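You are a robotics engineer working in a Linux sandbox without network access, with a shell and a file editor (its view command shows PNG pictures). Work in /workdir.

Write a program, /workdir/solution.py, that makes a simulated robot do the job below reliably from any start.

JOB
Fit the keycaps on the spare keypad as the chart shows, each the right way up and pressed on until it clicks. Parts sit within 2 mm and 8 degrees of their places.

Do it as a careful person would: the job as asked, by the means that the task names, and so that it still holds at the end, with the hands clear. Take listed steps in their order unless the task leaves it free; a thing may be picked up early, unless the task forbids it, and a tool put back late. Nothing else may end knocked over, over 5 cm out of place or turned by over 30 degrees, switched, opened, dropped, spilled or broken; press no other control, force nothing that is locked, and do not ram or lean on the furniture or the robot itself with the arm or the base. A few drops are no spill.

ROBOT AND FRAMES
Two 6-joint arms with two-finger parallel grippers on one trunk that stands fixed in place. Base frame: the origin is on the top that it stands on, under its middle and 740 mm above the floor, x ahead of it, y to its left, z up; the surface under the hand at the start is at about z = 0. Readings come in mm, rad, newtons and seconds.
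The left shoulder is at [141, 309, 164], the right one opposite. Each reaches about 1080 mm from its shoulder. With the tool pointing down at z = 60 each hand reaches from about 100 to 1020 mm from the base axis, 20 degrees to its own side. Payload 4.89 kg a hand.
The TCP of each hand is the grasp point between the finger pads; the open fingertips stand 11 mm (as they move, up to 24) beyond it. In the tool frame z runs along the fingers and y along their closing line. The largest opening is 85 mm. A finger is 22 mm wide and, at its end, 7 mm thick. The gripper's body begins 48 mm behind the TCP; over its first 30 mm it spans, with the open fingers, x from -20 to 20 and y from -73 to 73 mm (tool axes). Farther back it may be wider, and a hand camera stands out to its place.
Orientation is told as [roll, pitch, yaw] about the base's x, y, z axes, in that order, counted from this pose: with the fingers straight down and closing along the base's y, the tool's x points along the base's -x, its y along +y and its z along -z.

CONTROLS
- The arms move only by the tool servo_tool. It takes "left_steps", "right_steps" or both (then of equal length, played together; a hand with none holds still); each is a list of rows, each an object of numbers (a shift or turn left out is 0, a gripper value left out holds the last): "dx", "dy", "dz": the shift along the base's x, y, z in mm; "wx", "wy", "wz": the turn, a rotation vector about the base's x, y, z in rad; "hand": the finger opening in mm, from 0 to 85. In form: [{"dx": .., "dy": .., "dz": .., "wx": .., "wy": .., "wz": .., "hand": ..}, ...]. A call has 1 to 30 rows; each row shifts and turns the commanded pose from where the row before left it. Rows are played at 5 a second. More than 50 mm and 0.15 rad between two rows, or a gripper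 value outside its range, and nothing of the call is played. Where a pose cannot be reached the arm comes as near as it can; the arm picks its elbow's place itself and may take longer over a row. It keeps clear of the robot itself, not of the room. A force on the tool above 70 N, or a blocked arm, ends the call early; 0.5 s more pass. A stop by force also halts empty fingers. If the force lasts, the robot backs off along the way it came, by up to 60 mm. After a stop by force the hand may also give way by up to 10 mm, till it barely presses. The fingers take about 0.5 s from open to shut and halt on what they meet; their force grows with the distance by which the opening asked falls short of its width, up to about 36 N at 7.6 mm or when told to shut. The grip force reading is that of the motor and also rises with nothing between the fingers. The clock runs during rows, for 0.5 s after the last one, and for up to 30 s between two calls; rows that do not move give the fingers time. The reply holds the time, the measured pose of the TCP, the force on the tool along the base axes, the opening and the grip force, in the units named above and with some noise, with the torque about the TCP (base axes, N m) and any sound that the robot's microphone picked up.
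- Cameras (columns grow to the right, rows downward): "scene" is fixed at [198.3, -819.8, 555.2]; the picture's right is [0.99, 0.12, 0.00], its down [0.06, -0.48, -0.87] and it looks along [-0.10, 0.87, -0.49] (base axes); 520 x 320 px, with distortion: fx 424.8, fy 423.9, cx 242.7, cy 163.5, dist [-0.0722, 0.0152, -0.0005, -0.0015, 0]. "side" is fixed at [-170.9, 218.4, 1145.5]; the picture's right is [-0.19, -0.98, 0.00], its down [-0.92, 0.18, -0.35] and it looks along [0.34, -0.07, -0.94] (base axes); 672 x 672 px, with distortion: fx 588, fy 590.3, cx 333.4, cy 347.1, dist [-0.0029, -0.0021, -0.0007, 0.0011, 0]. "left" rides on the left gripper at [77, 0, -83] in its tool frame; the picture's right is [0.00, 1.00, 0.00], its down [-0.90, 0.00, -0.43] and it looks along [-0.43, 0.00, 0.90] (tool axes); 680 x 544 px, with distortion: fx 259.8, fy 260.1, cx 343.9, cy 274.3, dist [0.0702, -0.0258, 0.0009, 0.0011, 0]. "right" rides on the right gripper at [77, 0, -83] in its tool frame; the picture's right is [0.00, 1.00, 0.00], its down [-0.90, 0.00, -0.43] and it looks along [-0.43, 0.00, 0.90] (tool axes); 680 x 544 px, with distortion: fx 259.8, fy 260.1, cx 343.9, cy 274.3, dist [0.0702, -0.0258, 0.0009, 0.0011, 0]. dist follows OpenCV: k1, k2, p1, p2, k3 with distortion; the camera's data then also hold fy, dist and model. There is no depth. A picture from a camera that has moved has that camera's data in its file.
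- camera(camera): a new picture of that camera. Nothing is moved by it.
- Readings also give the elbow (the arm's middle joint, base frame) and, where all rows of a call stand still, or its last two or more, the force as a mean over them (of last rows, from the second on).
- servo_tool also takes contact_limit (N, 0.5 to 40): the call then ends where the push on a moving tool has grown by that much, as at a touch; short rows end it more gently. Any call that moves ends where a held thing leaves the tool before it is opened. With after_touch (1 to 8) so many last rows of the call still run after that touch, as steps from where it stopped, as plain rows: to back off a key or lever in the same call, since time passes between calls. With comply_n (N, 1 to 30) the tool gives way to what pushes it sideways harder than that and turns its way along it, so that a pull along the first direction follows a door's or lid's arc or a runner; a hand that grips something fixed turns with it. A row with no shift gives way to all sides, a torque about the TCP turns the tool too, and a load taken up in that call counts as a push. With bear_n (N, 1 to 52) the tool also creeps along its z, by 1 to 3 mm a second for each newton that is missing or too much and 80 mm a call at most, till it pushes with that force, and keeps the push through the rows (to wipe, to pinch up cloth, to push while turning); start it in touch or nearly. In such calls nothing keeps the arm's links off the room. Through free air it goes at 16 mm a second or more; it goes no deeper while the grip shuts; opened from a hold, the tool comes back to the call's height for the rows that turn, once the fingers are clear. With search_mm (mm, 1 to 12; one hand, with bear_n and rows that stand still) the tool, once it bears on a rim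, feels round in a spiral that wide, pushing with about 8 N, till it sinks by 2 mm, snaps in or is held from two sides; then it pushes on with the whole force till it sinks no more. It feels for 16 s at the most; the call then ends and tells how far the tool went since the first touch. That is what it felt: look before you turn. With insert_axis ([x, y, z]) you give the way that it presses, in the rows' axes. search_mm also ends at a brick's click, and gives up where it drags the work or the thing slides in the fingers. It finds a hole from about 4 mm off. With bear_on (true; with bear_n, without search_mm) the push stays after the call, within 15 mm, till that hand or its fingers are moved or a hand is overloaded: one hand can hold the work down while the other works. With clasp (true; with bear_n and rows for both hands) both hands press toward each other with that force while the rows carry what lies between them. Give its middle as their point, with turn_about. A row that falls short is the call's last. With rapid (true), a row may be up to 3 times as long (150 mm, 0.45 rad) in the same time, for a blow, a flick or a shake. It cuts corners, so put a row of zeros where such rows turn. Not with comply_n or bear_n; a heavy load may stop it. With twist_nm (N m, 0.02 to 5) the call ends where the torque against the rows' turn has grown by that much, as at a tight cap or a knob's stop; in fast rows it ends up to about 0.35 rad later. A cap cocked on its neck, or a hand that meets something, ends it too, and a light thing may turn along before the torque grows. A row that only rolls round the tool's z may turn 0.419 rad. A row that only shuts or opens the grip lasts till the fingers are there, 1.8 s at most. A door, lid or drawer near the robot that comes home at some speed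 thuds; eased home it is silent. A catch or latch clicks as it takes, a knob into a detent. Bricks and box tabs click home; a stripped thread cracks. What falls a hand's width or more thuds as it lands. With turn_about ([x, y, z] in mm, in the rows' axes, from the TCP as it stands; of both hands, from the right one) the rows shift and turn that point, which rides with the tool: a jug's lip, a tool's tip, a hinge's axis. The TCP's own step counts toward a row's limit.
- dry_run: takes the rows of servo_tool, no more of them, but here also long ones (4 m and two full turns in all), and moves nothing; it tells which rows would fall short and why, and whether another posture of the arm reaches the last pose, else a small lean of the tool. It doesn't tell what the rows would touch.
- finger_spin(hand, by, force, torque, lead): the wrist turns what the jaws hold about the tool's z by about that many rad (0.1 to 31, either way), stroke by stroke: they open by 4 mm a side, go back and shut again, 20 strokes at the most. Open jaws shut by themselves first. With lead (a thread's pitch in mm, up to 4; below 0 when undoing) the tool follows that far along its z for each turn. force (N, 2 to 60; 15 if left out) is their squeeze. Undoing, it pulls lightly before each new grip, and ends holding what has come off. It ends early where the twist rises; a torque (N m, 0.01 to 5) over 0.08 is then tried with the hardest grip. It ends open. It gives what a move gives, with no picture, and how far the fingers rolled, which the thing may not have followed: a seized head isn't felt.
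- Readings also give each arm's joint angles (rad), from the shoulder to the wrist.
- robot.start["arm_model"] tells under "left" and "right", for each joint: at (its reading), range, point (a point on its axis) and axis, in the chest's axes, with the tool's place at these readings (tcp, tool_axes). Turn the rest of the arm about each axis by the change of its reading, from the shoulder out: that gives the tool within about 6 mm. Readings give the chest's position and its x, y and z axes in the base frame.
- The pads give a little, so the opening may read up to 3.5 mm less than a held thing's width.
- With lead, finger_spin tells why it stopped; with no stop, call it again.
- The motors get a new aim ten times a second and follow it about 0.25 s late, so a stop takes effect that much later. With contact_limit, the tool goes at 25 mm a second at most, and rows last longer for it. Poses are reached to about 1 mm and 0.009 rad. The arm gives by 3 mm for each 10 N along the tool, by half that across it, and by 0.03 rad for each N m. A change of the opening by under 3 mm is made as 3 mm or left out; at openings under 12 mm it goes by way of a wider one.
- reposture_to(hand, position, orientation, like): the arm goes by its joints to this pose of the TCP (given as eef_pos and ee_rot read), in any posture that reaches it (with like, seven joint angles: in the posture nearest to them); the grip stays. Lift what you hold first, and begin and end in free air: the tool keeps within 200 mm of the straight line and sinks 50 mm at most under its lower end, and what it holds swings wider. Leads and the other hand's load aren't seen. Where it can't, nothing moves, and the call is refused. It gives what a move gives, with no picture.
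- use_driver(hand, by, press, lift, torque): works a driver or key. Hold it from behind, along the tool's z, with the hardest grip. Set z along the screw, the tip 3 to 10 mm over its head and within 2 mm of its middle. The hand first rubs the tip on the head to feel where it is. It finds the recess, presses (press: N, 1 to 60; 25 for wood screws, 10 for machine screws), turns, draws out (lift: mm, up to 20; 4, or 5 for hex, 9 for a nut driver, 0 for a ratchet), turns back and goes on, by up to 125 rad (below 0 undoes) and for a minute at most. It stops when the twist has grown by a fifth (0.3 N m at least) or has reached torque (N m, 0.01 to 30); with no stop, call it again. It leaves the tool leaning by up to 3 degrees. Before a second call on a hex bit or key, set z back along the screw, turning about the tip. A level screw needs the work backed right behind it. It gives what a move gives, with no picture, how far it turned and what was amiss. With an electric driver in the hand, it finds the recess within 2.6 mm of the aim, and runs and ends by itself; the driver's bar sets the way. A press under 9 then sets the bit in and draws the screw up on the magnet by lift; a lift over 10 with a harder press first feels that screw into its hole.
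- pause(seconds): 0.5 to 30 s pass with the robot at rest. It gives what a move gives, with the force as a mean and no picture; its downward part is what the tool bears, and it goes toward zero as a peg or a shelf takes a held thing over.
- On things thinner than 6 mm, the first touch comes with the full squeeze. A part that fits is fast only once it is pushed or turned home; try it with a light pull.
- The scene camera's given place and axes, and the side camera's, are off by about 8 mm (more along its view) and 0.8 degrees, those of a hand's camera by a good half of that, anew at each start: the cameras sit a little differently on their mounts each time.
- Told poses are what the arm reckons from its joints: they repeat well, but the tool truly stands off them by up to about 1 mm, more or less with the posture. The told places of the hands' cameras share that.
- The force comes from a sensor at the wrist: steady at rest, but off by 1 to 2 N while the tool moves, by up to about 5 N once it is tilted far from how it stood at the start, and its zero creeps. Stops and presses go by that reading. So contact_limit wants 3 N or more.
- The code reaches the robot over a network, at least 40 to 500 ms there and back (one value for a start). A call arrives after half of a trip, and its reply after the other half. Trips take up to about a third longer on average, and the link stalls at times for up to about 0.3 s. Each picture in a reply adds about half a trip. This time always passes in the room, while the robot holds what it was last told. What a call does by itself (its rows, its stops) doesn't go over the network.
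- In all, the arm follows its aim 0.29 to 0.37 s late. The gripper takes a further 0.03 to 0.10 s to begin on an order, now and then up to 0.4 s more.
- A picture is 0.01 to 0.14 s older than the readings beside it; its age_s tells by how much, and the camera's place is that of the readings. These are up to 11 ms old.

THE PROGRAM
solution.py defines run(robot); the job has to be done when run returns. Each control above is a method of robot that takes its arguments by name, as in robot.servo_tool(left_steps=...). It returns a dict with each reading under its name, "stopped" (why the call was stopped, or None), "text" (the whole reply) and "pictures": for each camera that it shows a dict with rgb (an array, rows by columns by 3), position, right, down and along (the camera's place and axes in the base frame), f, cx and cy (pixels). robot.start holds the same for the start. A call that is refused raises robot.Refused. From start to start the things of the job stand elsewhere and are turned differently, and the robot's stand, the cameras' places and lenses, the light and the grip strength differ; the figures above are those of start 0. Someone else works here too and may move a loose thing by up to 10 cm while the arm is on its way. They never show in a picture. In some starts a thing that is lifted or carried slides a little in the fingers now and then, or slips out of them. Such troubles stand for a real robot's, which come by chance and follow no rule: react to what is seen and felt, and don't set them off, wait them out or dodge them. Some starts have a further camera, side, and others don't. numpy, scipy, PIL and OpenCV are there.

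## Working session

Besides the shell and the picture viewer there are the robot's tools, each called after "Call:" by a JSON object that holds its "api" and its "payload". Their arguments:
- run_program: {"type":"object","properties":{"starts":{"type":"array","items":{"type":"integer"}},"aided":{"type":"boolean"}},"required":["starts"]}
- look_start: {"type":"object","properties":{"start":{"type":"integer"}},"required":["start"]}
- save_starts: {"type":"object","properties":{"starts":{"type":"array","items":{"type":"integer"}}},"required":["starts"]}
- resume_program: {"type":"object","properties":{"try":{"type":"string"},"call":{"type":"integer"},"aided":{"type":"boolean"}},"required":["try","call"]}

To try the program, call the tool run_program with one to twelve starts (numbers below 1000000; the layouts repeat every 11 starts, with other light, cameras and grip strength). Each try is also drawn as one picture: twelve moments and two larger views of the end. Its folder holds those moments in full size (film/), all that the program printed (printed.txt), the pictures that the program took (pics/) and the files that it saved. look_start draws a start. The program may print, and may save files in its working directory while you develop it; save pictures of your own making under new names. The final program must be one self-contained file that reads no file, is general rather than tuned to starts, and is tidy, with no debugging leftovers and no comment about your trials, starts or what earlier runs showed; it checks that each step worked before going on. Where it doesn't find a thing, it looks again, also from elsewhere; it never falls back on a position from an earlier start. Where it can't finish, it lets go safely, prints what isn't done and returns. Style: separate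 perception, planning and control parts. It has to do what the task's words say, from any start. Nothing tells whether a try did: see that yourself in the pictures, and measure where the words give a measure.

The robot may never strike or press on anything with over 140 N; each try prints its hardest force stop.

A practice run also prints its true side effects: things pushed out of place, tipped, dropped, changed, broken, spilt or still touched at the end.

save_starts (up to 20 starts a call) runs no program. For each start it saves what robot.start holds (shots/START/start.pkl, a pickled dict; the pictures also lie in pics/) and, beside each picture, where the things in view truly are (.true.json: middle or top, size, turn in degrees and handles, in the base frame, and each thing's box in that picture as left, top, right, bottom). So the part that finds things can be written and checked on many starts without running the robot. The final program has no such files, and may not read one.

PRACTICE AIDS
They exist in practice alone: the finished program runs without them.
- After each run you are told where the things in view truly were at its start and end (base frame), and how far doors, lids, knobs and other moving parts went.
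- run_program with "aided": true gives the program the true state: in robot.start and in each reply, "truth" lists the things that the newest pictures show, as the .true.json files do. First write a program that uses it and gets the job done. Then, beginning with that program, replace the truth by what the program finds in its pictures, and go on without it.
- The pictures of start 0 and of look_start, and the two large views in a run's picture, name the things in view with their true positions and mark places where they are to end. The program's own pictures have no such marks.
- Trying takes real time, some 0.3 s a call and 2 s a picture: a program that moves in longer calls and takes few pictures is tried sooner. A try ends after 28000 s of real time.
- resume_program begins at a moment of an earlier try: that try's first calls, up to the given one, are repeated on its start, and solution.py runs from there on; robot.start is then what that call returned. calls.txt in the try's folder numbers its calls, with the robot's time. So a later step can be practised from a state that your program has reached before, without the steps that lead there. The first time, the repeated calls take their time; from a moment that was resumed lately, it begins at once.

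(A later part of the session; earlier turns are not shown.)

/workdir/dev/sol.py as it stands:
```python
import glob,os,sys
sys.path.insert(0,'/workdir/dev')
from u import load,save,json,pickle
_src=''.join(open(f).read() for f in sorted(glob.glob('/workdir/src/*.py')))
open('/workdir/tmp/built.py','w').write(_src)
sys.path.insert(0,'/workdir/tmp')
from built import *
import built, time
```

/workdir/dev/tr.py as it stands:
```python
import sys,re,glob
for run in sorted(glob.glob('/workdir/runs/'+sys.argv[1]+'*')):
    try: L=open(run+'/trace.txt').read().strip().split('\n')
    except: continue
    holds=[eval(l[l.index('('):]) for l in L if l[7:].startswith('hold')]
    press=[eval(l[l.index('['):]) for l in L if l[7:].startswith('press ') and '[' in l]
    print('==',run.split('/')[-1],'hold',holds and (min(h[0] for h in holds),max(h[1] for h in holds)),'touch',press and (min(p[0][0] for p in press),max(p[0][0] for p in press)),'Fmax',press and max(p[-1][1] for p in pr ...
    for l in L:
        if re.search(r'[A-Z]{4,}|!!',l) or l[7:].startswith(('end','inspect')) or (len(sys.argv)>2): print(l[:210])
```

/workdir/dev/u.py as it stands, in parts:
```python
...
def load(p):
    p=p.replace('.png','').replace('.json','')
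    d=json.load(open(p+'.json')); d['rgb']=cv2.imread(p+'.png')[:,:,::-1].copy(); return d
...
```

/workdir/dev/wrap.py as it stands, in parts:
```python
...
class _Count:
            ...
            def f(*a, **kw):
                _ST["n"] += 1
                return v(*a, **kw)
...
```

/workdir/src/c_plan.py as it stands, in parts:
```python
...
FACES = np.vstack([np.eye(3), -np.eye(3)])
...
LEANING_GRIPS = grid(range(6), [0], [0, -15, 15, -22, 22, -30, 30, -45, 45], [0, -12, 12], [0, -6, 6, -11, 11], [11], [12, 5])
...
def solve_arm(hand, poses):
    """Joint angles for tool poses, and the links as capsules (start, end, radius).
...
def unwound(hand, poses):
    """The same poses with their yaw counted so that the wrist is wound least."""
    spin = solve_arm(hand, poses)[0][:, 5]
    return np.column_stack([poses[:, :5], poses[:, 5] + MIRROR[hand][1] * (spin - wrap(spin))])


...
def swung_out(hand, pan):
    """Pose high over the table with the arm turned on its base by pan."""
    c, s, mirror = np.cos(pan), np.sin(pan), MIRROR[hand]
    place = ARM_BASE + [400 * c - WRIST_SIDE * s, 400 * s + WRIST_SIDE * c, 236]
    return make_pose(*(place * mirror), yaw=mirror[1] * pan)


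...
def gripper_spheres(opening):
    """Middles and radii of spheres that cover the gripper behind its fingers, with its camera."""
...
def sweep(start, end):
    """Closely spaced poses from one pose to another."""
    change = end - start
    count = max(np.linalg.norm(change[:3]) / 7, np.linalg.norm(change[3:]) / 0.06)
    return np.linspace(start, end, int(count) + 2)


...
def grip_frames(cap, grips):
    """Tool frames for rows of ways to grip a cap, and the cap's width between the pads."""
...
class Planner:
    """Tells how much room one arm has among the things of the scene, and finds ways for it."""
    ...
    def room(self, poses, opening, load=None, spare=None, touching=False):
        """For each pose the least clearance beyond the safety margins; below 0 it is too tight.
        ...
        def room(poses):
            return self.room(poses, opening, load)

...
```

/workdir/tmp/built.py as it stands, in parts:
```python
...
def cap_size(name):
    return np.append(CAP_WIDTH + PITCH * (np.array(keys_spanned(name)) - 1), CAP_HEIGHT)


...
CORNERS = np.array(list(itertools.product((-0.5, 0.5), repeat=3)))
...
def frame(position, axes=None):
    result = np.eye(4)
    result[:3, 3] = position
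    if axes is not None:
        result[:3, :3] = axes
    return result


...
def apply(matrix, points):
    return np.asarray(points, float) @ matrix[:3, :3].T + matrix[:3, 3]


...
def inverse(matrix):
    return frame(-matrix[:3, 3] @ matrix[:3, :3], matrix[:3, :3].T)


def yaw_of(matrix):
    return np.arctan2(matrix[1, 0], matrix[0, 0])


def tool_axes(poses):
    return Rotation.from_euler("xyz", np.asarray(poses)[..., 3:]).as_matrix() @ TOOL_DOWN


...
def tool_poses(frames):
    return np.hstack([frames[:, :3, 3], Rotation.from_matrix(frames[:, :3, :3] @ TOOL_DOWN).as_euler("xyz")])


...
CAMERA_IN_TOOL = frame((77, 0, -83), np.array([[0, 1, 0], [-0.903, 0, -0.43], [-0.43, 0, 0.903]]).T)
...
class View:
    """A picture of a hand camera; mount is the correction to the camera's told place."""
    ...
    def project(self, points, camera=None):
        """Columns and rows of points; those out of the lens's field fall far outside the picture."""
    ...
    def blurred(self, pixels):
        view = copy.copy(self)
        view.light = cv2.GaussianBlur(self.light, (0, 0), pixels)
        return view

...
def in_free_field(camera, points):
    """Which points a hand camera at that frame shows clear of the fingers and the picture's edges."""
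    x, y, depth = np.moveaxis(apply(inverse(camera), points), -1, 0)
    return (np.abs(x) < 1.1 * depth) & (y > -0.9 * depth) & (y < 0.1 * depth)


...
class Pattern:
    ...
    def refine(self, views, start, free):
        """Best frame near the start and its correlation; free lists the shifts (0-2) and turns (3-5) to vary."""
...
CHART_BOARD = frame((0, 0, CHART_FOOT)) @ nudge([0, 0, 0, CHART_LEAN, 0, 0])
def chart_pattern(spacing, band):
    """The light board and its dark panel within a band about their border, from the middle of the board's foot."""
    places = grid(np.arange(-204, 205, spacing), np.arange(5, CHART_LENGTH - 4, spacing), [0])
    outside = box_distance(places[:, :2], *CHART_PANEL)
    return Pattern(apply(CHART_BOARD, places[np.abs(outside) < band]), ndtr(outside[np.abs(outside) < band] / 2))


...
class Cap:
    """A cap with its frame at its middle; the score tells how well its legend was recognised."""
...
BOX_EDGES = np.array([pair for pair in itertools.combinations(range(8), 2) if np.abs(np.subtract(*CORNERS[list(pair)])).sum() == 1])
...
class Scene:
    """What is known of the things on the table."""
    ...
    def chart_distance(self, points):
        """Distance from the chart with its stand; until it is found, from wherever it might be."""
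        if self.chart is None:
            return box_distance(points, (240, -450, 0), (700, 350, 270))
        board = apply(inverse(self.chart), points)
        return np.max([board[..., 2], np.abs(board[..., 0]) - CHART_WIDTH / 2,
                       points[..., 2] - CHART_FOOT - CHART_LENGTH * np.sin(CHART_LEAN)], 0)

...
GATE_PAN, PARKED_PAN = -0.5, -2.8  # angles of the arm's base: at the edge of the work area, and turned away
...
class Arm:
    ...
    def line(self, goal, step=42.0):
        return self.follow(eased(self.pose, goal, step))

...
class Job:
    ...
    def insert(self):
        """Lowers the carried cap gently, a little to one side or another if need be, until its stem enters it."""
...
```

```bash
cd /workdir; ls runs/016_start56 | head -30; ls runs/016_start56/pics | sed -n 1,200p | tr '\n' ' '; sed -n 160,192p runs/016_start56/calls.txt | cut -c1-200
```

```text
calls.txt
film
film.png
pics
printed.txt
scene_0189.pkl
scene_0212.pkl
scene_0230.pkl
scene_0257.pkl
scene_0285.pkl
scene_0360.pkl
scene_0372.pkl
solution.py
trace.txt
000_left.json 000_left.png 000_right.json 000_right.png 000_scene.json 000_scene.png 000_side.json 000_side.png 016_right.json 016_right.png 020_right.json 020_right.png 024_right.json 024_right.png 028_right.json 028_right.png 031_right.json 031_right.png 035_right.json 035_right.png 041_right.json 041_right.png 044_right.json 044_right.png 049_right.json 049_right.png 053_right.json 053_right.png 057_right.json 057_right.png 060_right.json 060_right.png 077_left.json 077_left.png 081_left.json 081_left.png 085_left.json 085_left.png 091_left.json 091_left.png 094_left.json 094_left.png 098_left.json 098_left.png 103_left.json 103_left.png 120_left.json 120_left.png 142_left.json 142_left.png 157_left.json 157_left.png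 180_left.json 180_left.png 202_left.json 202_left.png 205_left.json 205_left.png 209_left.json 209_left.png 214_left.json 214_left.png 220_left.json 220_left.png 223_left.json 223_left.png 227_left.json 227_left.png 230_left.json 230_left.png 233_left.json 233_left.png 237_left.json 237_left.png 242_left.json 242_left.png 245_left.json 245_left.png 249_left.json 249_left.png 252_left.json 252_left.png 255_left.json 255_left.png 259_left.json 259_left.png 262_left.json 262_left.png 265_left.json 265_left.png 268_left.json 268_left.png 272_left.json 272_left.png 275_left.json 275_left.png 278_left.json 278_left.png 282_left.json 282_left.png 287_left.json 287_left.png 294_left.json 294_left.png 298_left.json 298_left.png 301_left.json 301_left.png 304_left.json 304_left.png 307_left.json 307_left.png 312_left.json 312_left.png 322_left.json 322_left.png 328_left.json 328_left.png 333_left.json 333_left.png 338_left.json 338_left.png 354_left.json 354_left.png 374_left.json 374_left.png 395_left.json 395_left.png 398_left.json 398_left.png 401_left.json 401_left.png 407_left.json 407_left.png 410_left.json 410_left.png 413_left.json 413_left.png 416_left.json 416_left.png 419_left.json 419_left.png 424_left.json 424_left.png 439_left.json 439_left.png 160 267.3 s servo_tool
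161 267.7 s dry_run
162 270.4 s servo_tool
163 272.5 s servo_tool
164 273.9 s servo_tool
165 274.2 s dry_run
166 276.1 s servo_tool
167 277.6 s servo_tool
168 278.0 s dry_run
169 281.0 s servo_tool
170 281.4 s camera
171 282.1 s dry_run
172 285.1 s servo_tool
173 285.6 s camera
174 286.3 s dry_run
175 288.6 s servo_tool
176 288.9 s camera
177 289.6 s dry_run
178 296.7 s servo_tool
179 297.0 s dry_run
180 299.1 s servo_tool
181 299.5 s camera
182 308.5 s dry_run
183 310.4 s servo_tool
184 310.8 s dry_run
185 315.1 s servo_tool
186 315.5 s camera
187 316.1 s dry_run
188 320.4 s servo_tool
189 320.8 s camera
190 333.3 s dry_run
191 337.9 s servo_tool
192 338.3 s camera
```

View /workdir/runs/016_start56/film.png

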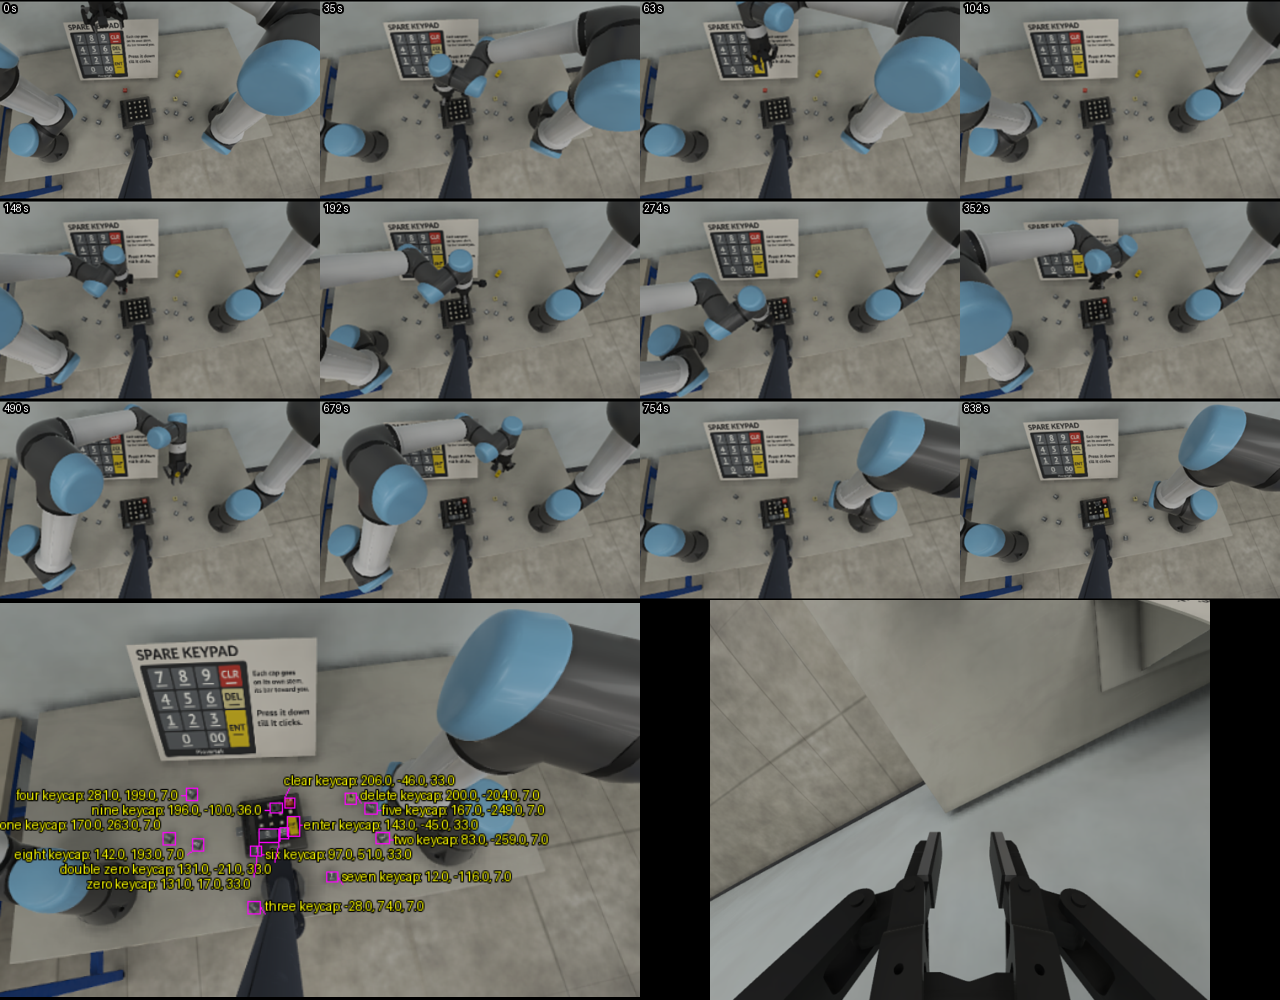

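```bash
cd /workdir; cat dev/u.py | head -40; cat > dev/ex.py <<'EOF'
from sol import *
def pics_of(run):
    calls=[int(l.split()[0]) for l in open(run+'/calls.txt') if l.split()[-1]=='camera']
    files=sorted((f for f in glob.glob(run+'/pics/*.png') if not os.path.basename(f).startswith('000_')), key=lambda f:int(os.path.basename(f).split('_')[0]))
    assert len(calls)==len(files),(len(calls),len(files))
    return list(zip(calls,files))
def view_of(f,mount):
    p=json.load(open(f[:-4]+'.json')); p['rgb']=cv2.imread(f)[...,::-1].copy(); v=View(p,mount); v.rgb=p['rgb']; return v
def state(run,n,count=4):
    run='/workdir/runs/'+run
    d=pickle.load(open(run+'/scene_%04d.pkl'%n,'rb'))
    sc=Scene(); sc.keypad=d['keypad']; sc.chart=d['chart']; sc.cells=d['cells']; sc.fitted=d['fitted']; sc.loose=[Cap(*c) for c in d['loose']]; sc.failed_grasps=d['failed']
    V=[view_of(f,d['mount']) for c,f in pics_of(run) if c<=n][-count:]
    return sc,V,d
def planner(sc,h): return Planner(sc,h,swung_out('left' if h=='right' else 'right',PARKED_PAN))
def sheet(V,P,path,half=45,scale=3,caps=(),cols=3):
    out=[]
    for v in V:
        u=np.clip(v.project(np.array(P,float)).astype(int),0,[679,543])
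        im=cv2.copyMakeBorder(v.rgb,half,half,half,half,0)[u[1]:u[1]+2*half,u[0]:u[0]+2*half]
        im=cv2.resize((255*(im/255.)**0.6).astype(np.uint8),None,fx=scale,fy=scale,interpolation=cv2.INTER_CUBIC)
        for c in caps:
            q=((v.project(apply(c.frame,CORNERS*cap_size(c.name)))-u+half+0.5)*scale).astype(int)
            for a,b in BOX_EDGES: cv2.line(im,tuple(map(int,q[a])),tuple(map(int,q[b])),(0,255,0),1)
        out.append(im)
    while len(out)%cols: out.append(out[0]*0)
    cv2.imwrite(path,np.vstack([np.hstack(out[i:i+cols]) for i in range(0,len(out),cols)])[...,::-1])
EOF
cat > tmp/h.py <<'EOF'
import sys; sys.path.insert(0,'/workdir/dev')
from ex import *
sc,V,d=state('016_start56',189,6)
sheet(V,[97,51,33],'/workdir/tmp/a.png')
print(apply(inverse(sc.keypad),[97,51,33]))
sc,V,d=state('016_start56',372,4)
sheet(V,[196,-10,36],'/workdir/tmp/b.png',cols=4)
a,b=cv2.imread('/workdir/tmp/a.png'),cv2.imread('/workdir/tmp/b.png')
a=np.hstack([a,np.zeros((a.shape[0],b.shape[1]-a.shape[1],3),np.uint8)])
cv2.imwrite('/workdir/tmp/c.png',np.vstack([a,b]))
EOF
python tmp/h.py
```

```text
import json,cv2,numpy as np,pickle,glob
np.set_printoptions(precision=2,suppress=True,linewidth=200)
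def load(p):
    p=p.replace('.png','').replace('.json','')
    d=json.load(open(p+'.json')); d['rgb']=cv2.imread(p+'.png')[:,:,::-1].copy(); return d
def KR(c):
    K=np.array([[c['f'],0,c['cx']],[0,c.get('fy',c['f']),c['cy']],[0,0,1.]])
    R=np.array([c['right'],c['down'],c['along']],float)
    return K,R,np.array(c['position'],float),np.array(c.get('dist',[0]*5),float)
def proj(c,P):
    K,R,t,d=KR(c); P=np.asarray(P,float); q=(P.reshape(-1,3)-t)@R.T
    x=q[:,0]/q[:,2]; y=q[:,1]/q[:,2]; r2=x*x+y*y; k=1+d[0]*r2+d[1]*r2*r2+d[4]*r2**3
    xd=x*k+2*d[2]*x*y+d[3]*(r2+2*x*x); yd=y*k+d[2]*(r2+2*y*y)+2*d[3]*x*y
    return np.stack([K[0,0]*xd+K[0,2],K[1,1]*yd+K[1,2]],-1).reshape(P.shape[:-1]+(2,))
def rays(c,uv):
    K,R,t,d=KR(c); uv=np.asarray(uv,float).reshape(-1,1,2)
    n=cv2.undistortPointsIter(uv,K,d,None,None,(3,50,1e-9)).reshape(-1,2)
    v=np.c_[n,np.ones(len(n))]@R
    return t,v/np.linalg.norm(v,axis=1,keepdims=True)
def onz(c,uv,z):
    t,v=rays(c,uv); return t+v*((z-t[2])/v[:,2])[:,None]
def tri(obs):
    A=np.zeros((3,3));b=np.zeros(3)
    for c,uv in obs:
        t,v=rays(c,uv); M=np.eye(3)-np.outer(v[0],v[0]); A+=M; b+=M@t
    p=np.linalg.solve(A,b)
    return p,[float(np.linalg.norm(proj(c,p)-uv)) for c,uv in obs]
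def ortho(c,x0,x1,y0,y1,z,s):
    xs=np.arange(x1,x0,-1/s); ys=np.arange(y1,y0,-1/s)
    X,Y=np.meshgrid(xs,ys,indexing='ij'); uv=proj(c,np.stack([X,Y,np.full_like(X,z)],-1)).astype(np.float32)
    return cv2.remap(c['rgb'],uv[...,0],uv[...,1],cv2.INTER_CUBIC)
def save(n,im): cv2.imwrite(n,im[:,:,::-1] if im.ndim==3 else im)
def plane(c,o,eu,ev,u0,u1,v0,v1,s,grid=20):
    us=np.arange(u0,u1,1/s); vs=np.arange(v1,v0,-1/s)
    V,U=np.meshgrid(vs,us,indexing='ij')
    uv=proj(c,np.array(o)+U[...,None]*np.array(eu)+V[...,None]*np.array(ev)).astype(np.float32)
    im=cv2.remap(c['rgb'],uv[...,0],uv[...,1],cv2.INTER_CUBIC)
    im=(255*(im/255.)**0.6).astype(np.uint8)
    for u in range(int(np.ceil(u0/grid))*grid,int(u1),grid):
        x=int((u-u0)*s); im[::3,x]=(255,0,0); cv2.putText(im,str(u),(x+1,10),0,0.35,(255,255,0),1)
[-59.16 -71.17  33.  ]
```

View /workdir/tmp/c.png

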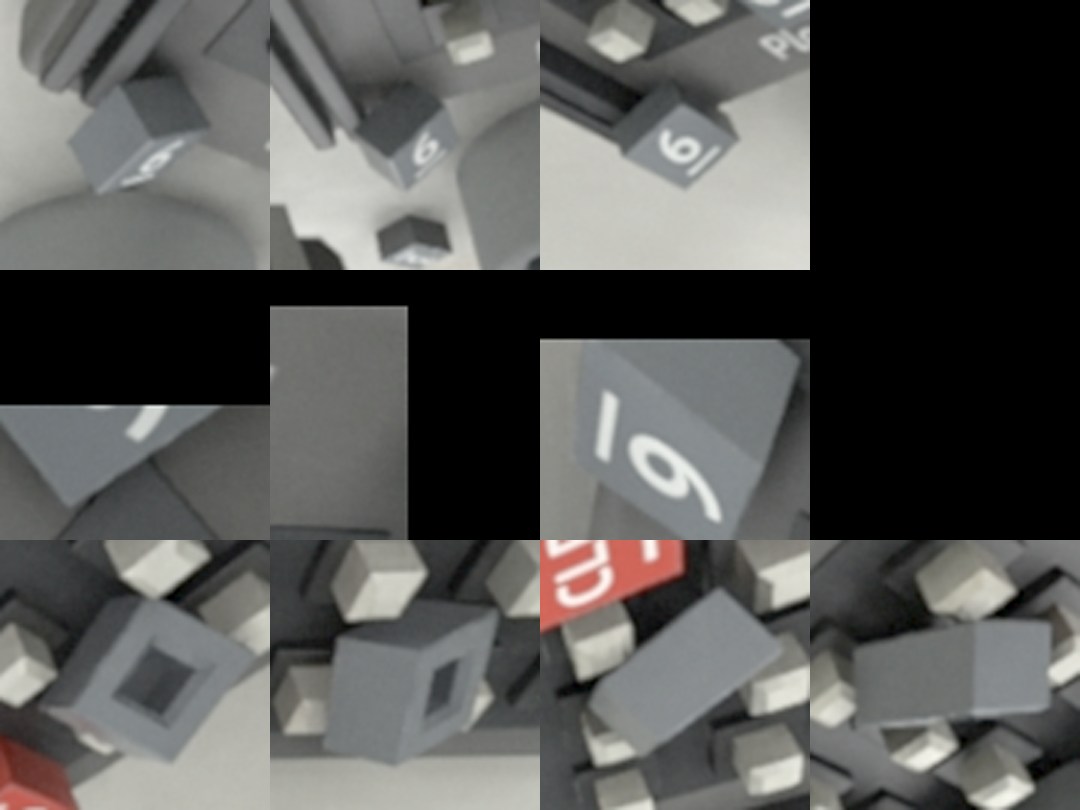

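```bash
cd /workdir; cat > tmp/i.py <<'EOF'
import sys; sys.path.insert(0,'/workdir/dev')
from ex import *
sc,V,d=state('016_start57',338,4)
c=[c for c in sc.loose if c.name=='9'][0]
print(c.frame, apply(inverse(sc.keypad),c.middle), sc.chart)
sheet(V,c.middle,'/workdir/tmp/a.png',caps=[c],cols=4)
for h in ('left','right'):
    P=planner(sc,h)
    grips=np.vstack([LEANING_GRIPS]); grips=grips[np.abs(FACES[grips[:, 0].astype(int)] @ c.frame[2, :3]) < 0.65]
    fr,w=grip_frames(c,grips); poses=unwound(h,tool_poses(fr))
    r1=P.room(poses,26,spare=c,touching=True); r2=P.room(poses,26,spare=c)
    for i in np.argsort(-np.minimum(r1,r2))[:6]: print(h,grips[i],r1[i].round(1),r2[i].round(1))
    print('touching best',grips[r1.argmax()],r1.max())
EOF
python tmp/i.py; python dev/tr.py 016_start59 all | cut -c1-150 | grep -v -e ' hold' -e ' press'
```

```text
[[   0.      0.07   -1.    242.78]
 [   0.     -1.     -0.07 -149.27]
 [  -1.     -0.      0.     10.  ]
 [   0.      0.      0.      1.  ]] [41.12 74.94 10.  ] [[   0.09    0.5    -0.86  253.99]
 [  -1.      0.05   -0.08 -185.32]
 [   0.      0.87    0.5     5.  ]
 [   0.      0.      0.      1.  ]]
left [  4.   0. -30.  12.   0.  11.  12.] -9.2 -9.2
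left [  4.   0. -30.  12.   0.  11.   5.] -9.8 -9.8
left [ 4.  0.  0. 12. -6. 11. 12.] -8.5 -10.1
left [ 4.  0.  0. 12. -6. 11.  5.] -8.5 -10.1
left [  1.   0.  30. -12.   0.  11.  12.] -10.2 -10.2
left [ 4.  0.  0.  0. -6. 11.  5.] -7.2 -10.3
touching best [  4.   0.   0.   0. -11.  11.  12.] -3.470192932283375
right [ 4.  0.  0. 12. -6. 11. 12.] -8.5 -10.1
right [ 4.  0.  0. 12. -6. 11.  5.] -8.5 -10.1
right [ 4.  0.  0.  0. -6. 11.  5.] -7.2 -10.3
right [ 4.  0.  0.  0. -6. 11. 12.] -7.2 -10.3
right [  4.   0.   0.   0. -11.  11.   5.] -3.5 -10.3
right [  4.   0.   0.   0. -11.  11.  12.] -3.5 -10.3
touching best [  4.   0.   0.   0. -11.  11.  12.] -3.470192932283375
36 r cal [168.2  -8.1] -90.1
  48 r survey unseen []
  58 l change arms; missing ['0', '00', '1', '2', '3', '4', '5', '6', '7', '8', '9', 'CLR', 'DEL', 'ENT'] unseen []
  78 l cal [168.2  -8.3] -90.1
  92 l take 00(0.99) [  72.9 -123.3    7. ] tilt 0 rpy [   0.     0.  -129.1] direct 0 w 20.0 20.0 
 124 l take 9(0.99) [ 187.9 -162.9    7. ] tilt 0 rpy [  0.    0.  -37.3] direct 0 w 20.0 20.0 
 128 l DELIBERATE DROP K 9 [127.5 -12.6  80.2]
 145 l EXAMINE 9 [162.2  -0.3  38. ] (85, 85, 12) -> 9(1.00) [146.4 -20.1  43.8] tilt 61
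 157 l EXAMINE 9 [146.4 -20.1  43.8] (15, 15, 6) -> 9(1.00) [146.6 -19.7  44. ] tilt 64
 168 l take 9(1.00) [146.6 -19.7  44. ] tilt 64 rpy [ 0.1 20.  -2.4] INDIRECT 69 w 20.4 20.0 
 178 l SET DOWN 9(1.00) [100. 120.   7.] tilt 0 rpy [ -0.6 -44.1   0.1]
 192 l take 3(0.99) [ -0.4 124.6   7. ] tilt 0 rpy [ 0.   0.  32.3] direct 0 w 20.0 20.0 
 226 l !! Dropped in take ENT slipped out of the fingers [ 299.1 -206.1   82.     0.     0.    -1.6]
 232 l SEARCHED table ENT [ 299.1 -206.1   82. ] ['ENT(0.99) [ 305.5 -190.1    7. ] tilt 0']
 246 l take 2(0.99) [  48.1 -216.4    7. ] tilt 0 rpy [ 0.   0.  33.8] direct 0 w 20.0 20.0 
 280 l take DEL(0.98) [ 247.5 -267.1    7. ] tilt 0 rpy [   0.     0.  -158.2] direct 0 w 20.0 20.0 
 312 l take 5(0.99) [ 167.5 -315.9    7. ] tilt 0 rpy [   0.     0.  -100.3] direct 2 w 20.0 20.0 
 345 l EXAMINE 9 [100. 120.   7.] (15, 15, 6) -> 9(1.00) [ 99.8 120.6   7. ] tilt 0
 360 l take 9(0.99) [ 99.9 120.3   7. ] tilt 0 rpy [  0.    0.  -89.2] direct 0 w 20.0 20.0 
 392 l take 0(0.99) [195.7 126.5   7. ] tilt 0 rpy [   0.     0.  -200.4] direct 13 w 44.8 45.0 
 425 l take 7(0.99) [ 56.4 -77.3   7. ] tilt 0 rpy [  0.    0.  -97.5] direct 12 w 20.0 20.0 
 460 l EXAMINE ENT [ 305.1 -190.1    7. ] (15, 15, 6) -> ENT(1.00) [ 304.9 -190.2    7. ] tilt 0
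 478 l take ENT(0.98) [ 304.6 -190.2    7. ] tilt 0 rpy [   0.     0.  -121.2] direct 19 w 20.0 20.0 
 512 l take 6(0.98) [ 8.3 73.3  7. ] tilt 0 rpy [   0.   -15.  -115.1] INDIRECT 55 w 20.0 20.0 
 520 l SET DOWN 6(1.00) [ 40. 120.   7.] tilt 0 rpy [   0.1  -15.  -180.1]
 534 l take 6(0.99) [ 40.  119.8   7. ] tilt 0 rpy [   0.     0.  -179.9] direct 0 w 20.0 20.0 
 542 l DELIBERATE DROP P 6 [155.2   4.2  81.7]
 559 l EXAMINE 6 [162.2  -0.3  38. ] (85, 85, 12) -> 6(1.00) [149.    6.8  46.5] tilt 1
 571 l EXAMINE 6 [149.    6.8  46.5] (15, 15, 6) -> 6(1.00) [149.6   6.9  46.2] tilt 0
 580 l take 6(1.00) [149.6   6.9  46.2] tilt 0 rpy [  0.6   0.  -53.1] INDIRECT 40 w 20.0 20.0 
 588 l SET DOWN 6(1.00) [100. 120.   7.] tilt 0 rpy [  0.1   0.6 -89.9]
 610 l EXAMINE 6 [100. 120.   7.] (15, 15, 6) -> 6(1.00) [ 99.7 120.1   7. ] tilt 0
 624 l take 6(0.99) [ 99.9 119.9   7. ] tilt 0 rpy [  0.    0.  -89.7] direct 0 w 20.0 20.0 
 657 l take CLR(0.99) [72.7 70.3  7. ] tilt 0 rpy [-12.   0. -31.] INDIRECT 121 w 20.7 20.0 
 665 l SET DOWN CLR(1.00) [ 70. 120.   7.] tilt 0 rpy [-11.7   0.2 -89.8]
 679 l take CLR(0.99) [ 70.6 119.3   7. ] tilt 0 rpy [  0.    0.  -89.9] direct 0 w 20.0 20.0 
 706 r change arms; missing ['1', '4', '8'] unseen []
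 719 r take 8(0.99) [102.8 181.1   7. ] tilt 0 rpy [  0.    0.  -11.8] direct 0 w 20.0 20.0 
 751 r take 4(0.98) [205.9 224.1   7. ] tilt 0 rpy [0.  0.  8.6] direct 0 w 20.0 20.0 
 755 r DELIBERATE DROP T 4 [188.5 323.6  95.8]
 764 r EXAMINE 4 [363.4 232.4  10. ] (15, 15, 6) -> None
 776 r EXAMINE 4 [203.7 265.5  10. ] (15, 15, 6) -> 4(1.00) [203.9 265.3  10. ] tilt 90
 776 r SEARCHED table 4 [188.5 323.6  95.8] ['4(1.00) [203.9 265.3  10. ] tilt 90']
 790 r take 1(0.99) [167.8 260.9   7. ] tilt 0 rpy [  0.    0.  146.3] direct 5 w 20.0 20.0 
 819 r EXAMINE 4 [203.9 265.3  10. ] (15, 15, 6) -> 4(1.00) [203.8 265.1  10. ] tilt 90
 829 r take 4(1.00) [203.8 265.1  10. ] tilt 90 rpy [ 0.  0. -9.] INDIRECT 190 w 14.1 14.0 
 837 r SET DOWN 4(1.00) [220. 240.  10.] tilt 90 rpy [ 0.5 -0.1  0.2]
 849 r EXAMINE 4 [220. 240.  10.] (15, 15, 6) -> 4(1.00) [220.2 240.4  10. ] tilt 90
 886 r take 4(1.00) [220.2 240.4  10. ] tilt 90 rpy [ -0.    0.  180.8] INDIRECT 190 w 14.1 14.0 
 894 r SET DOWN 4(1.00) [220. 240.  10.] tilt 90 rpy [  0.2  -0.2 179.8]
 906 r EXAMINE 4 [220. 240.  10.] (15, 15, 6) -> 4(1.00) [220.3 240.   10. ] tilt 90
 939 r take 4(1.00) [220.3 240.   10. ] tilt 90 rpy [-0.   0.   0.3] INDIRECT 190 w 14.1 14.0 
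 947 r SET DOWN 4(1.00) [220. 240.  10.] tilt 90 rpy [-0.1  0.3  0.3]
 959 r EXAMINE 4 [220. 240.  10.] (15, 15, 6) -> 4(1.00) [219.7 240.4  10. ] tilt 90
 992 r take 4(1.00) [219.7 240.4  10. ] tilt 90 rpy [ 0.   0.  90.2] INDIRECT 190 w 20.0 20.0 
1000 r SET DOWN 4(1.00) [220. 240.  10.] tilt 90 rpy [ 0.   0.1 90.2]
1012 r EXAMINE 4 [220. 240.  10.] (15, 15, 6) -> 4(1.00) [220.8 238.7  10. ] tilt 90
1040 r take 4(1.00) [220.8 238.7  10. ] tilt 90 rpy [  0.    0.  -88.7] INDIRECT 190 w 20.0 20.0 
1048 r SET DOWN 4(1.00) [220. 240.  10.] tilt 90 rpy [  0.3  -0.3 -89.5]
1060 r EXAMINE 4 [220. 240.  10.] (15, 15, 6) -> 4(1.00) [220.  240.1  10. ] tilt 90
1086 r take 4(1.00) [220.  240.1  10. ] tilt 90 rpy [ 0.   0.  90.4] INDIRECT 190 w 20.0 20.0 
1094 r SET DOWN 4(1.00) [220. 240.  10.] tilt 90 rpy [-0.1  0.1 89.7]
1104 l change arms; missing ['4'] unseen []
1118 l EXAMINE 4 [220. 240.  10.] (15, 15, 6) -> 4(1.00) [220.2 239.9  10. ] tilt 90
1129 l take 4(1.00) [220.2 239.9  10. ] tilt 90 rpy [  -0.   -15.  -179.5] INDIRECT 205 w 14.1 14.0 
1137 l SET DOWN 4(1.00) [250. 120.  10.] tilt 90 rpy [  0.8 -14.7 -89.6]
1149 l EXAMINE 4 [250. 120.  10.] (15, 15, 6) -> 4(1.00) [249.7 120.1  10. ] tilt 90
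1160 l take 4(1.00) [249.7 120.1  10. ] tilt 90 rpy [  0.  -42.    1.9] INDIRECT 102 w 20.0 20.0 
1168 l SET DOWN 4(1.00) [160. 150.   7.] tilt 0 rpy [ 0.  48.   0.1]
1186 l EXAMINE 4 [160. 150.   7.] (15, 15, 6) -> 4(1.00) [160.  149.3   7. ] tilt 0
1200 l take 4(0.99) [159.6 149.5   7. ] tilt 0 rpy [   0.     0.  -179.7] direct 0 w 20.0 20.0 
1220 l inspect [] worst (0.99, 0.2)
1222 l end 1872.5 missing []
```

View /workdir/tmp/a.png

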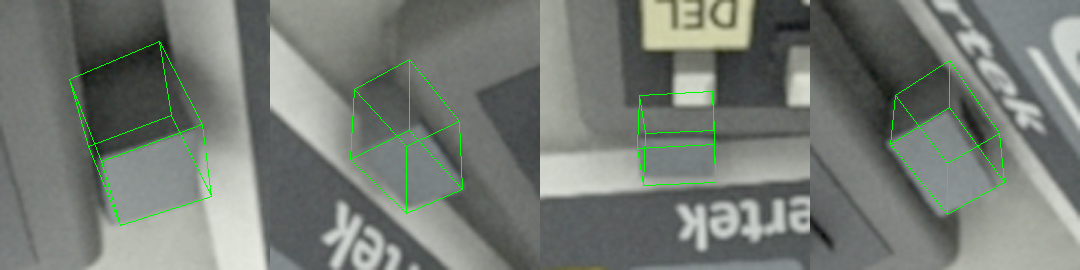

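```bash
cd /workdir; cat > tmp/j.py <<'EOF'
import sys; sys.path.insert(0,'/workdir/dev')
from ex import *
run='016_start59'
sc,V,d=state(run,145,4); ml=d['mount']; mr=state(run,764,4)[2]['mount']
foot=sc.chart@inverse(CHART_BOARD)
print(foot[:2,3])
for c,f in pics_of('/workdir/runs/'+run):
    v=view_of(f,ml if 'left' in f else mr)
    P=chart_pattern(2,6.5); pts=apply(foot,P.points)
    share=in_free_field(v.frame,pts).mean()
    if share>0.12:
        g,s=chart_pattern(6,200).refine([v.blurred(5)],foot,(0,1,5)); g,s=P.refine([v.blurred(1.5)],g,(0,1,5))
        print(c,f[-9:-4],round(share,2),(g[:2,3]-foot[:2,3]).round(0),np.degrees(yaw_of(g)-yaw_of(foot)).round(1),round(s,2))
EOF
python tmp/j.py
```

```text
[338.26  35.79]
13 right 1.0 [ 0. -0.] 0.0 0.99
45 right 0.23 [ 1. -1.] 0.4 0.49
142 _left 0.12 [1. 1.] 0.1 0.67
145 _left 0.17 [ 1. -2.] 1.8 0.41
148 _left 0.16 [ 1. -1.] 1.4 0.44
556 _left 0.17 [13.  8.] -9.7 0.2
764 right 0.19 [ 5. -6.] 0.0 0.29
770 right 0.14 [11.  2.] 4.3 0.42
843 right 0.16 [ 9. -5.] 2.2 0.37
903 right 0.15 [ 8. -5.] 2.0 0.37
956 right 0.16 [-13.  -5.] -6.6 0.18
959 right 0.16 [ 7. -4.] 1.3 0.38
1012 right 0.14 [ 2. -7.] -0.4 0.34
1051 right 0.13 [ 0. -7.] -1.2 0.33
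1110 _left 0.14 [ 9. -6.] 2.5 0.41
1118 _left 0.13 [ 9. -6.] 2.5 0.45
```

```bash
cd /workdir; cat > tmp/j.py <<'EOF'
import sys; sys.path.insert(0,'/workdir/dev')
from ex import *
run='016_start59'
sc,V,d=state(run,145,4); ml=d['mount']; mr=state(run,764,4)[2]['mount']
corner=apply(sc.chart,[210,0,0]); print(corner)
out=[]
for c,f in pics_of('/workdir/runs/'+run):
    v=view_of(f,ml if 'left' in f else mr)
    u=v.project(corner)
    if 140<c<770 and 0<u[0]<680 and 0<u[1]<420:
        im=(255*(v.rgb/255.)**0.6).astype(np.uint8)
        q=v.project(apply(sc.chart,np.r_[np.linspace([0,0,0],[210,0,0],20),np.linspace([210,0,0],[210,100,0],20)])).astype(np.int32)
        cv2.polylines(im,[q],False,(255,0,0),1)
        im=cv2.copyMakeBorder(im,80,80,80,80,0)[int(u[1]):int(u[1])+160,int(u[0]):int(u[0])+160].copy()
        cv2.putText(im,str(c),(2,14),0,0.5,(255,255,0),1); out.append(im)
while len(out)%7: out.append(out[0]*0)
cv2.imwrite('/workdir/tmp/a.png',np.vstack([np.hstack(out[i:i+7]) for i in range(0,len(out),7)])[...,::-1])
EOF
python tmp/j.py
```

```text
[ 327.51 -173.93    5.  ]
```

View /workdir/tmp/a.png

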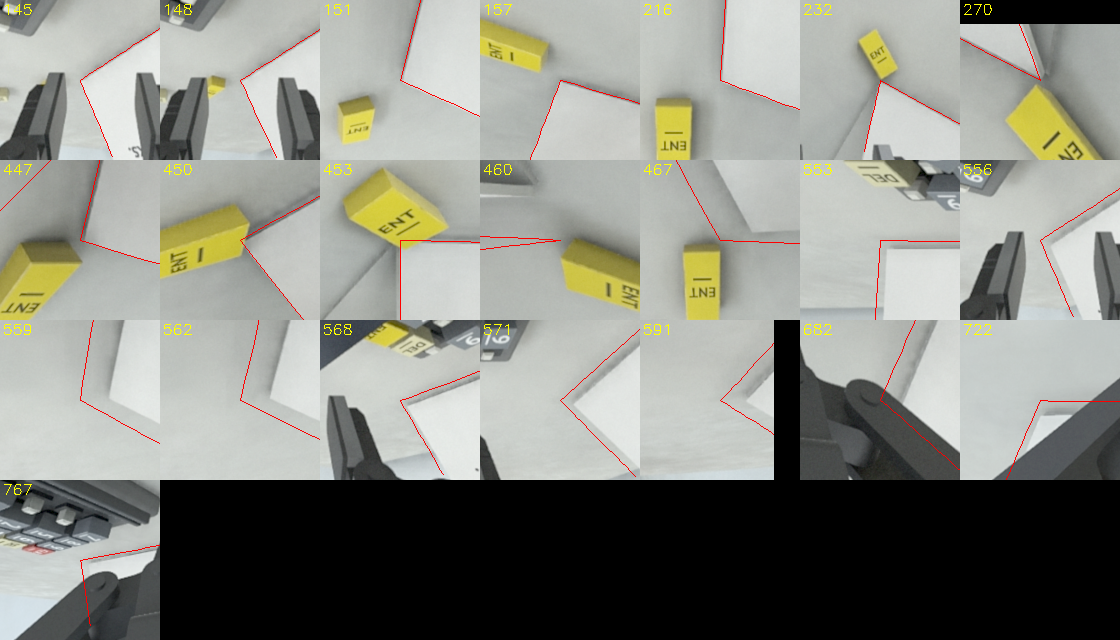

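```bash
cd /workdir; cat > tmp/k.py <<'EOF'
import sys; sys.path.insert(0,'/workdir/dev')
from ex import *
run='016_start59'
sc,V,d=state(run,460,5)
P=planner(sc,'left')
poses=[unwound('left',tool_poses((v.told@inverse(CAMERA_IN_TOOL))[None]))[0] for v in V]
for p in poses:
    j,l=solve_arm('left',p[None]); print(p[:3].round(),np.degrees(p[3:]).round(),j[0].round(2),P.room(p,32).round(1))
    print('   ',{n:round(float((sc.chart_distance(np.linspace(a[0],b[0],20))-r).min())) for n,(a,b,r) in l.items()})
for a,b in zip(poses,poses[1:]):
    S=sweep(a,b); j,l=solve_arm('left',S)
    m,r=gripper_spheres(32); g=m@tool_axes(S).transpose(0,2,1)+S[:,None,:3]
    print('room',P.room(S,32).min().round(1),'grip',(sc.chart_distance(g)-r).min().round(),{n:round(float((sc.chart_distance(np.linspace(a,b,20))-r).min())) for n,(a,b,r) in l.items()})
EOF
python tmp/k.py; sed -n 444,462p runs/016_start59/calls.txt | tr '\n' ';'; ls runs/016_start59/film
```

```text
[205.  29.  80.] [  -0.    0. -180.] [ 0.89  0.02  2.3   2.32  1.57 -2.25] [16.4]
    {'column': 227, 'shoulder': 302, 'upper arm': 376, 'elbow': 507, 'forearm': 210, 'wrist 1': 197, 'wrist 2': 229}
[ 226. -159.   82.] [  -0.  -32. -120.] [ 0.85  0.36  2.06  2.61  1.05 -1.2 ] [63.9]
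    {'column': 227, 'shoulder': 301, 'upper arm': 373, 'elbow': 409, 'forearm': 109, 'wrist 1': 96, 'wrist 2': 133}
[ 239. -243.   81.] [  0. -31. -60.] [1.13 0.52 1.92 2.98 1.62 0.07] [62.9]
    {'column': 227, 'shoulder': 306, 'upper arm': 392, 'elbow': 401, 'forearm': 147, 'wrist 1': 132, 'wrist 2': 234}
[ 317. -273.   81.] [ -0. -32.  -0.] [1.2  0.7  1.49 2.42 2.08 1.13] [42.2]
    {'column': 227, 'shoulder': 307, 'upper arm': 396, 'elbow': 368, 'forearm': 139, 'wrist 1': 124, 'wrist 2': 214}
[ 292. -273.   81.] [   0.  -32. -180.] [ 0.92  0.81  1.12  1.57  1.14 -2.3 ] [5.]
    {'column': 227, 'shoulder': 302, 'upper arm': 355, 'elbow': 275, 'forearm': 17, 'wrist 1': 17, 'wrist 2': 37}
room 15.2 grip 73.0 {'column': 227, 'shoulder': 301, 'upper arm': 373, 'elbow': 409, 'forearm': 109, 'wrist 1': 96, 'wrist 2': 133}
room 59.3 grip 77.0 {'column': 227, 'shoulder': 301, 'upper arm': 373, 'elbow': 401, 'forearm': 109, 'wrist 1': 96, 'wrist 2': 133}
room 42.2 grip 54.0 {'column': 227, 'shoulder': 306, 'upper arm': 392, 'elbow': 368, 'forearm': 139, 'wrist 1': 124, 'wrist 2': 214}
room -20.8 grip -9.0 {'column': 227, 'shoulder': 301, 'upper arm': 355, 'elbow': 275, 'forearm': 7, 'wrist 1': -2, 'wrist 2': 17}
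444 691.7 s servo_tool;445 694.1 s dry_run;446 697.7 s servo_tool;447 698.0 s camera;448 698.5 s dry_run;449 701.4 s servo_tool;450 701.6 s camera;451 702.2 s dry_run;452 705.1 s servo_tool;453 705.4 s camera;454 706.3 s dry_run;455 713.1 s servo_tool;456 713.4 s dry_run;457 716.6 s servo_tool;458 716.9 s dry_run;459 718.7 s servo_tool;460 719.0 s camera;461 722.3 s servo_tool;462 722.7 s dry_run;00_0s.png
01_53s.png
02_106s.png
03_178s.png
04_293s.png
05_457s.png
06_641s.png
07_835s.png
08_1032s.png
09_1274s.png
10_1576s.png
11_1873s.png
```

```bash
cd /workdir; cp solution.py tmp/v016.py; cat > solution.py <<'EOF'
def run(robot):
    s = robot.start
    print(s["left_eef_pos"], s["left_ee_rot"], s["left_joint angles"], s["left_contact_force"])
    robot.camera(camera="scene")
EOF
```

```text
(no output)
```

Call:
{"api": "resume_program", "payload": {"try": "016_start59", "call": 455}}

```text
start 59: the program ran to its end; ended at 714 s after 1 calls; force stops 0; side effects: none; picture: runs/017_start59/film.png
truly, at the start (base frame, mm): seven keycap middle [57.0, -77.0, 7.0], turned -7.0 degrees; eight keycap middle [102.0, 181.0, 7.0], turned -101.0 degrees; nine keycap middle [188.0, -163.0, 7.0], turned -37.0 degrees; four keycap middle [206.0, 224.0, 7.0], turned -81.0 degrees; five keycap middle [168.0, -315.0, 7.0], turned 170.0 degrees; six keycap middle [9.0, 74.0, 7.0], turned 64.0 degrees; one keycap middle [170.0, 266.0, 7.0], turned -114.0 degrees; two keycap middle [48.0, -216.0, 7.0], turned 124.0 degrees; three keycap middle [-1.0, 125.0, 7.0], turned 122.0 degrees; clear keycap middle [73.0, 71.0, 7.0], turned -31.0 degrees; delete keycap middle [248.0, -267.0, 7.0], turned -68.0 degrees; double zero keycap middle [73.0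, -123.0, 7.0], turned 141.0 degrees; zero keycap middle [196.0, 126.0, 7.0], turned -110.0 degrees; enter keycap middle [299.0, -206.0, 7.0], turned 176.0 degrees; keypad chart middle [434.0, 31.0, 133.0], turned -93.0 degrees
truly, at the end (base frame, mm): seven keycap middle [206.0, 29.0, 33.0], turned -89.0 degrees; eight keycap middle [102.0, 181.0, 7.0], turned -101.0 degrees; nine keycap middle [206.0, -21.0, 33.0], turned -90.0 degrees; four keycap middle [206.0, 224.0, 7.0], turned -81.0 degrees; five keycap middle [181.0, 5.0, 33.0], turned -91.0 degrees; six keycap middle [9.0, 74.0, 7.0], turned 64.0 degrees; one keycap middle [170.0, 266.0, 7.0], turned -114.0 degrees; two keycap middle [156.0, 4.0, 33.0], turned -90.0 degrees; three keycap middle [156.0, -21.0, 33.0], turned -90.0 degrees; clear keycap middle [73.0, 71.0, 7.0], turned -31.0 degrees; delete keycap middle [181.0, -46.0, 33.0], turned -90.0 degrees; double zero keycap middle [130.0, -20.0, 33.0], turned -90.0 degrees; zero keycap middle [131.0, 17.0, 33.0], turned -90.0 degrees; enter keycap middle [305.0, -190.0, 7.0], turned 149.0 degrees; keypad chart middle [434.0, 31.0, 133.0], turned -93.0 degrees
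[251.5, -275.6, 80.1] [0.0, -0.545, -2.377] [0.935, 0.609, 0.0, 1.6, 2.288, 1.031, -1.419] [-1.3, -0.1, 0.5]
```

Call:
{"api": "resume_program", "payload": {"try": "016_start59", "call": 457}}

```text
start 59: the program ran to its end; ended at 717 s after 1 calls; force stops 0; side effects: none; picture: runs/018_start59/film.png
truly, at the start (base frame, mm): seven keycap middle [57.0, -77.0, 7.0], turned -7.0 degrees; eight keycap middle [102.0, 181.0, 7.0], turned -101.0 degrees; nine keycap middle [188.0, -163.0, 7.0], turned -37.0 degrees; four keycap middle [206.0, 224.0, 7.0], turned -81.0 degrees; five keycap middle [168.0, -315.0, 7.0], turned 170.0 degrees; six keycap middle [9.0, 74.0, 7.0], turned 64.0 degrees; one keycap middle [170.0, 266.0, 7.0], turned -114.0 degrees; two keycap middle [48.0, -216.0, 7.0], turned 124.0 degrees; three keycap middle [-1.0, 125.0, 7.0], turned 122.0 degrees; clear keycap middle [73.0, 71.0, 7.0], turned -31.0 degrees; delete keycap middle [248.0, -267.0, 7.0], turned -68.0 degrees; double zero keycap middle [73.0, -123.0, 7.0], turned 141.0 degrees; zero keycap middle [196.0, 126.0, 7.0], turned -110.0 degrees; enter keycap middle [299.0, -206.0, 7.0], turned 176.0 degrees; keypad chart middle [434.0, 31.0, 133.0], turned -93.0 degrees
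truly, at the end (base frame, mm): seven keycap middle [206.0, 29.0, 33.0], turned -89.0 degrees; eight keycap middle [102.0, 181.0, 7.0], turned -101.0 degrees; nine keycap middle [206.0, -21.0, 33.0], turned -90.0 degrees; five keycap middle [181.0, 5.0, 33.0], turned -91.0 degrees; six keycap middle [9.0, 74.0, 7.0], turned 64.0 degrees; two keycap middle [156.0, 4.0, 33.0], turned -90.0 degrees; three keycap middle [156.0, -21.0, 33.0], turned -90.0 degrees; clear keycap middle [73.0, 71.0, 7.0], turned -31.0 degrees; delete keycap middle [181.0, -46.0, 33.0], turned -90.0 degrees; double zero keycap middle [130.0, -20.0, 33.0], turned -90.0 degrees; zero keycap middle [131.0, 17.0, 33.0], turned -90.0 degrees; enter keycap middle [305.0, -190.0, 7.0], turned 149.0 degrees; keypad chart middle [434.0, 31.0, 133.0], turned -93.0 degrees
[231.4, -276.5, 80.1] [-0.002, -0.543, -3.14] [0.99, 0.752, 0.0, 1.227, 1.66, 1.124, -2.224] [-1.8, 0.8, -0.9]
```

```bash
cd /workdir; cat > solution.py <<'EOF'
def run(robot):
    s = robot.start
    print(s["left_eef_pos"], s["left_ee_rot"], s["left_joint angles"], s["left_contact_force"])
    robot.camera(camera="scene")
    try:
        robot.camera(camera="side")
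    except robot.Refused as e:
        print(e)
    robot.camera(camera="right")
EOF
```

```text
(no output)
```

Call:
{"api": "resume_program", "payload": {"try": "016_start59", "call": 459}}

```text
start 59: the program ran to its end; ended at 720 s after 3 calls; force stops 0; side effects: keypad chart is still touched; picture: runs/019_start59/film.png
truly, at the start (base frame, mm): seven keycap middle [57.0, -77.0, 7.0], turned -7.0 degrees; eight keycap middle [102.0, 181.0, 7.0], turned -101.0 degrees; nine keycap middle [188.0, -163.0, 7.0], turned -37.0 degrees; four keycap middle [206.0, 224.0, 7.0], turned -81.0 degrees; five keycap middle [168.0, -315.0, 7.0], turned 170.0 degrees; six keycap middle [9.0, 74.0, 7.0], turned 64.0 degrees; one keycap middle [170.0, 266.0, 7.0], turned -114.0 degrees; two keycap middle [48.0, -216.0, 7.0], turned 124.0 degrees; three keycap middle [-1.0, 125.0, 7.0], turned 122.0 degrees; clear keycap middle [73.0, 71.0, 7.0], turned -31.0 degrees; delete keycap middle [248.0, -267.0, 7.0], turned -68.0 degrees; double zero keycap middle [73.0, -123.0, 7.0], turned 141.0 degrees; zero keycap middle [196.0, 126.0, 7.0], turned -110.0 degrees; enter keycap middle [299.0, -206.0, 7.0], turned 176.0 degrees; keypad chart middle [434.0, 31.0, 133.0], turned -93.0 degrees
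truly, at the end (base frame, mm): seven keycap middle [206.0, 29.0, 33.0], turned -89.0 degrees; eight keycap middle [102.0, 181.0, 7.0], turned -101.0 degrees; nine keycap middle [206.0, -21.0, 33.0], turned -90.0 degrees; five keycap middle [181.0, 5.0, 33.0], turned -91.0 degrees; six keycap middle [9.0, 74.0, 7.0], turned 64.0 degrees; two keycap middle [156.0, 4.0, 33.0], turned -90.0 degrees; three keycap middle [156.0, -21.0, 33.0], turned -90.0 degrees; clear keycap middle [73.0, 71.0, 7.0], turned -31.0 degrees; delete keycap middle [181.0, -46.0, 33.0], turned -90.0 degrees; double zero keycap middle [130.0, -20.0, 33.0], turned -90.0 degrees; zero keycap middle [131.0, 17.0, 33.0], turned -90.0 degrees; enter keycap middle [305.0, -190.0, 7.0], turned 149.0 degrees; keypad chart middle [443.0, 30.0, 133.0], turned -91.0 degrees
[292.6, -272.9, 81.0] [0.0, -0.552, 3.142] [0.92, 0.808, 0.0, 1.115, 1.567, 1.14, -2.3] [-2.3, 0.2, -0.4]
```

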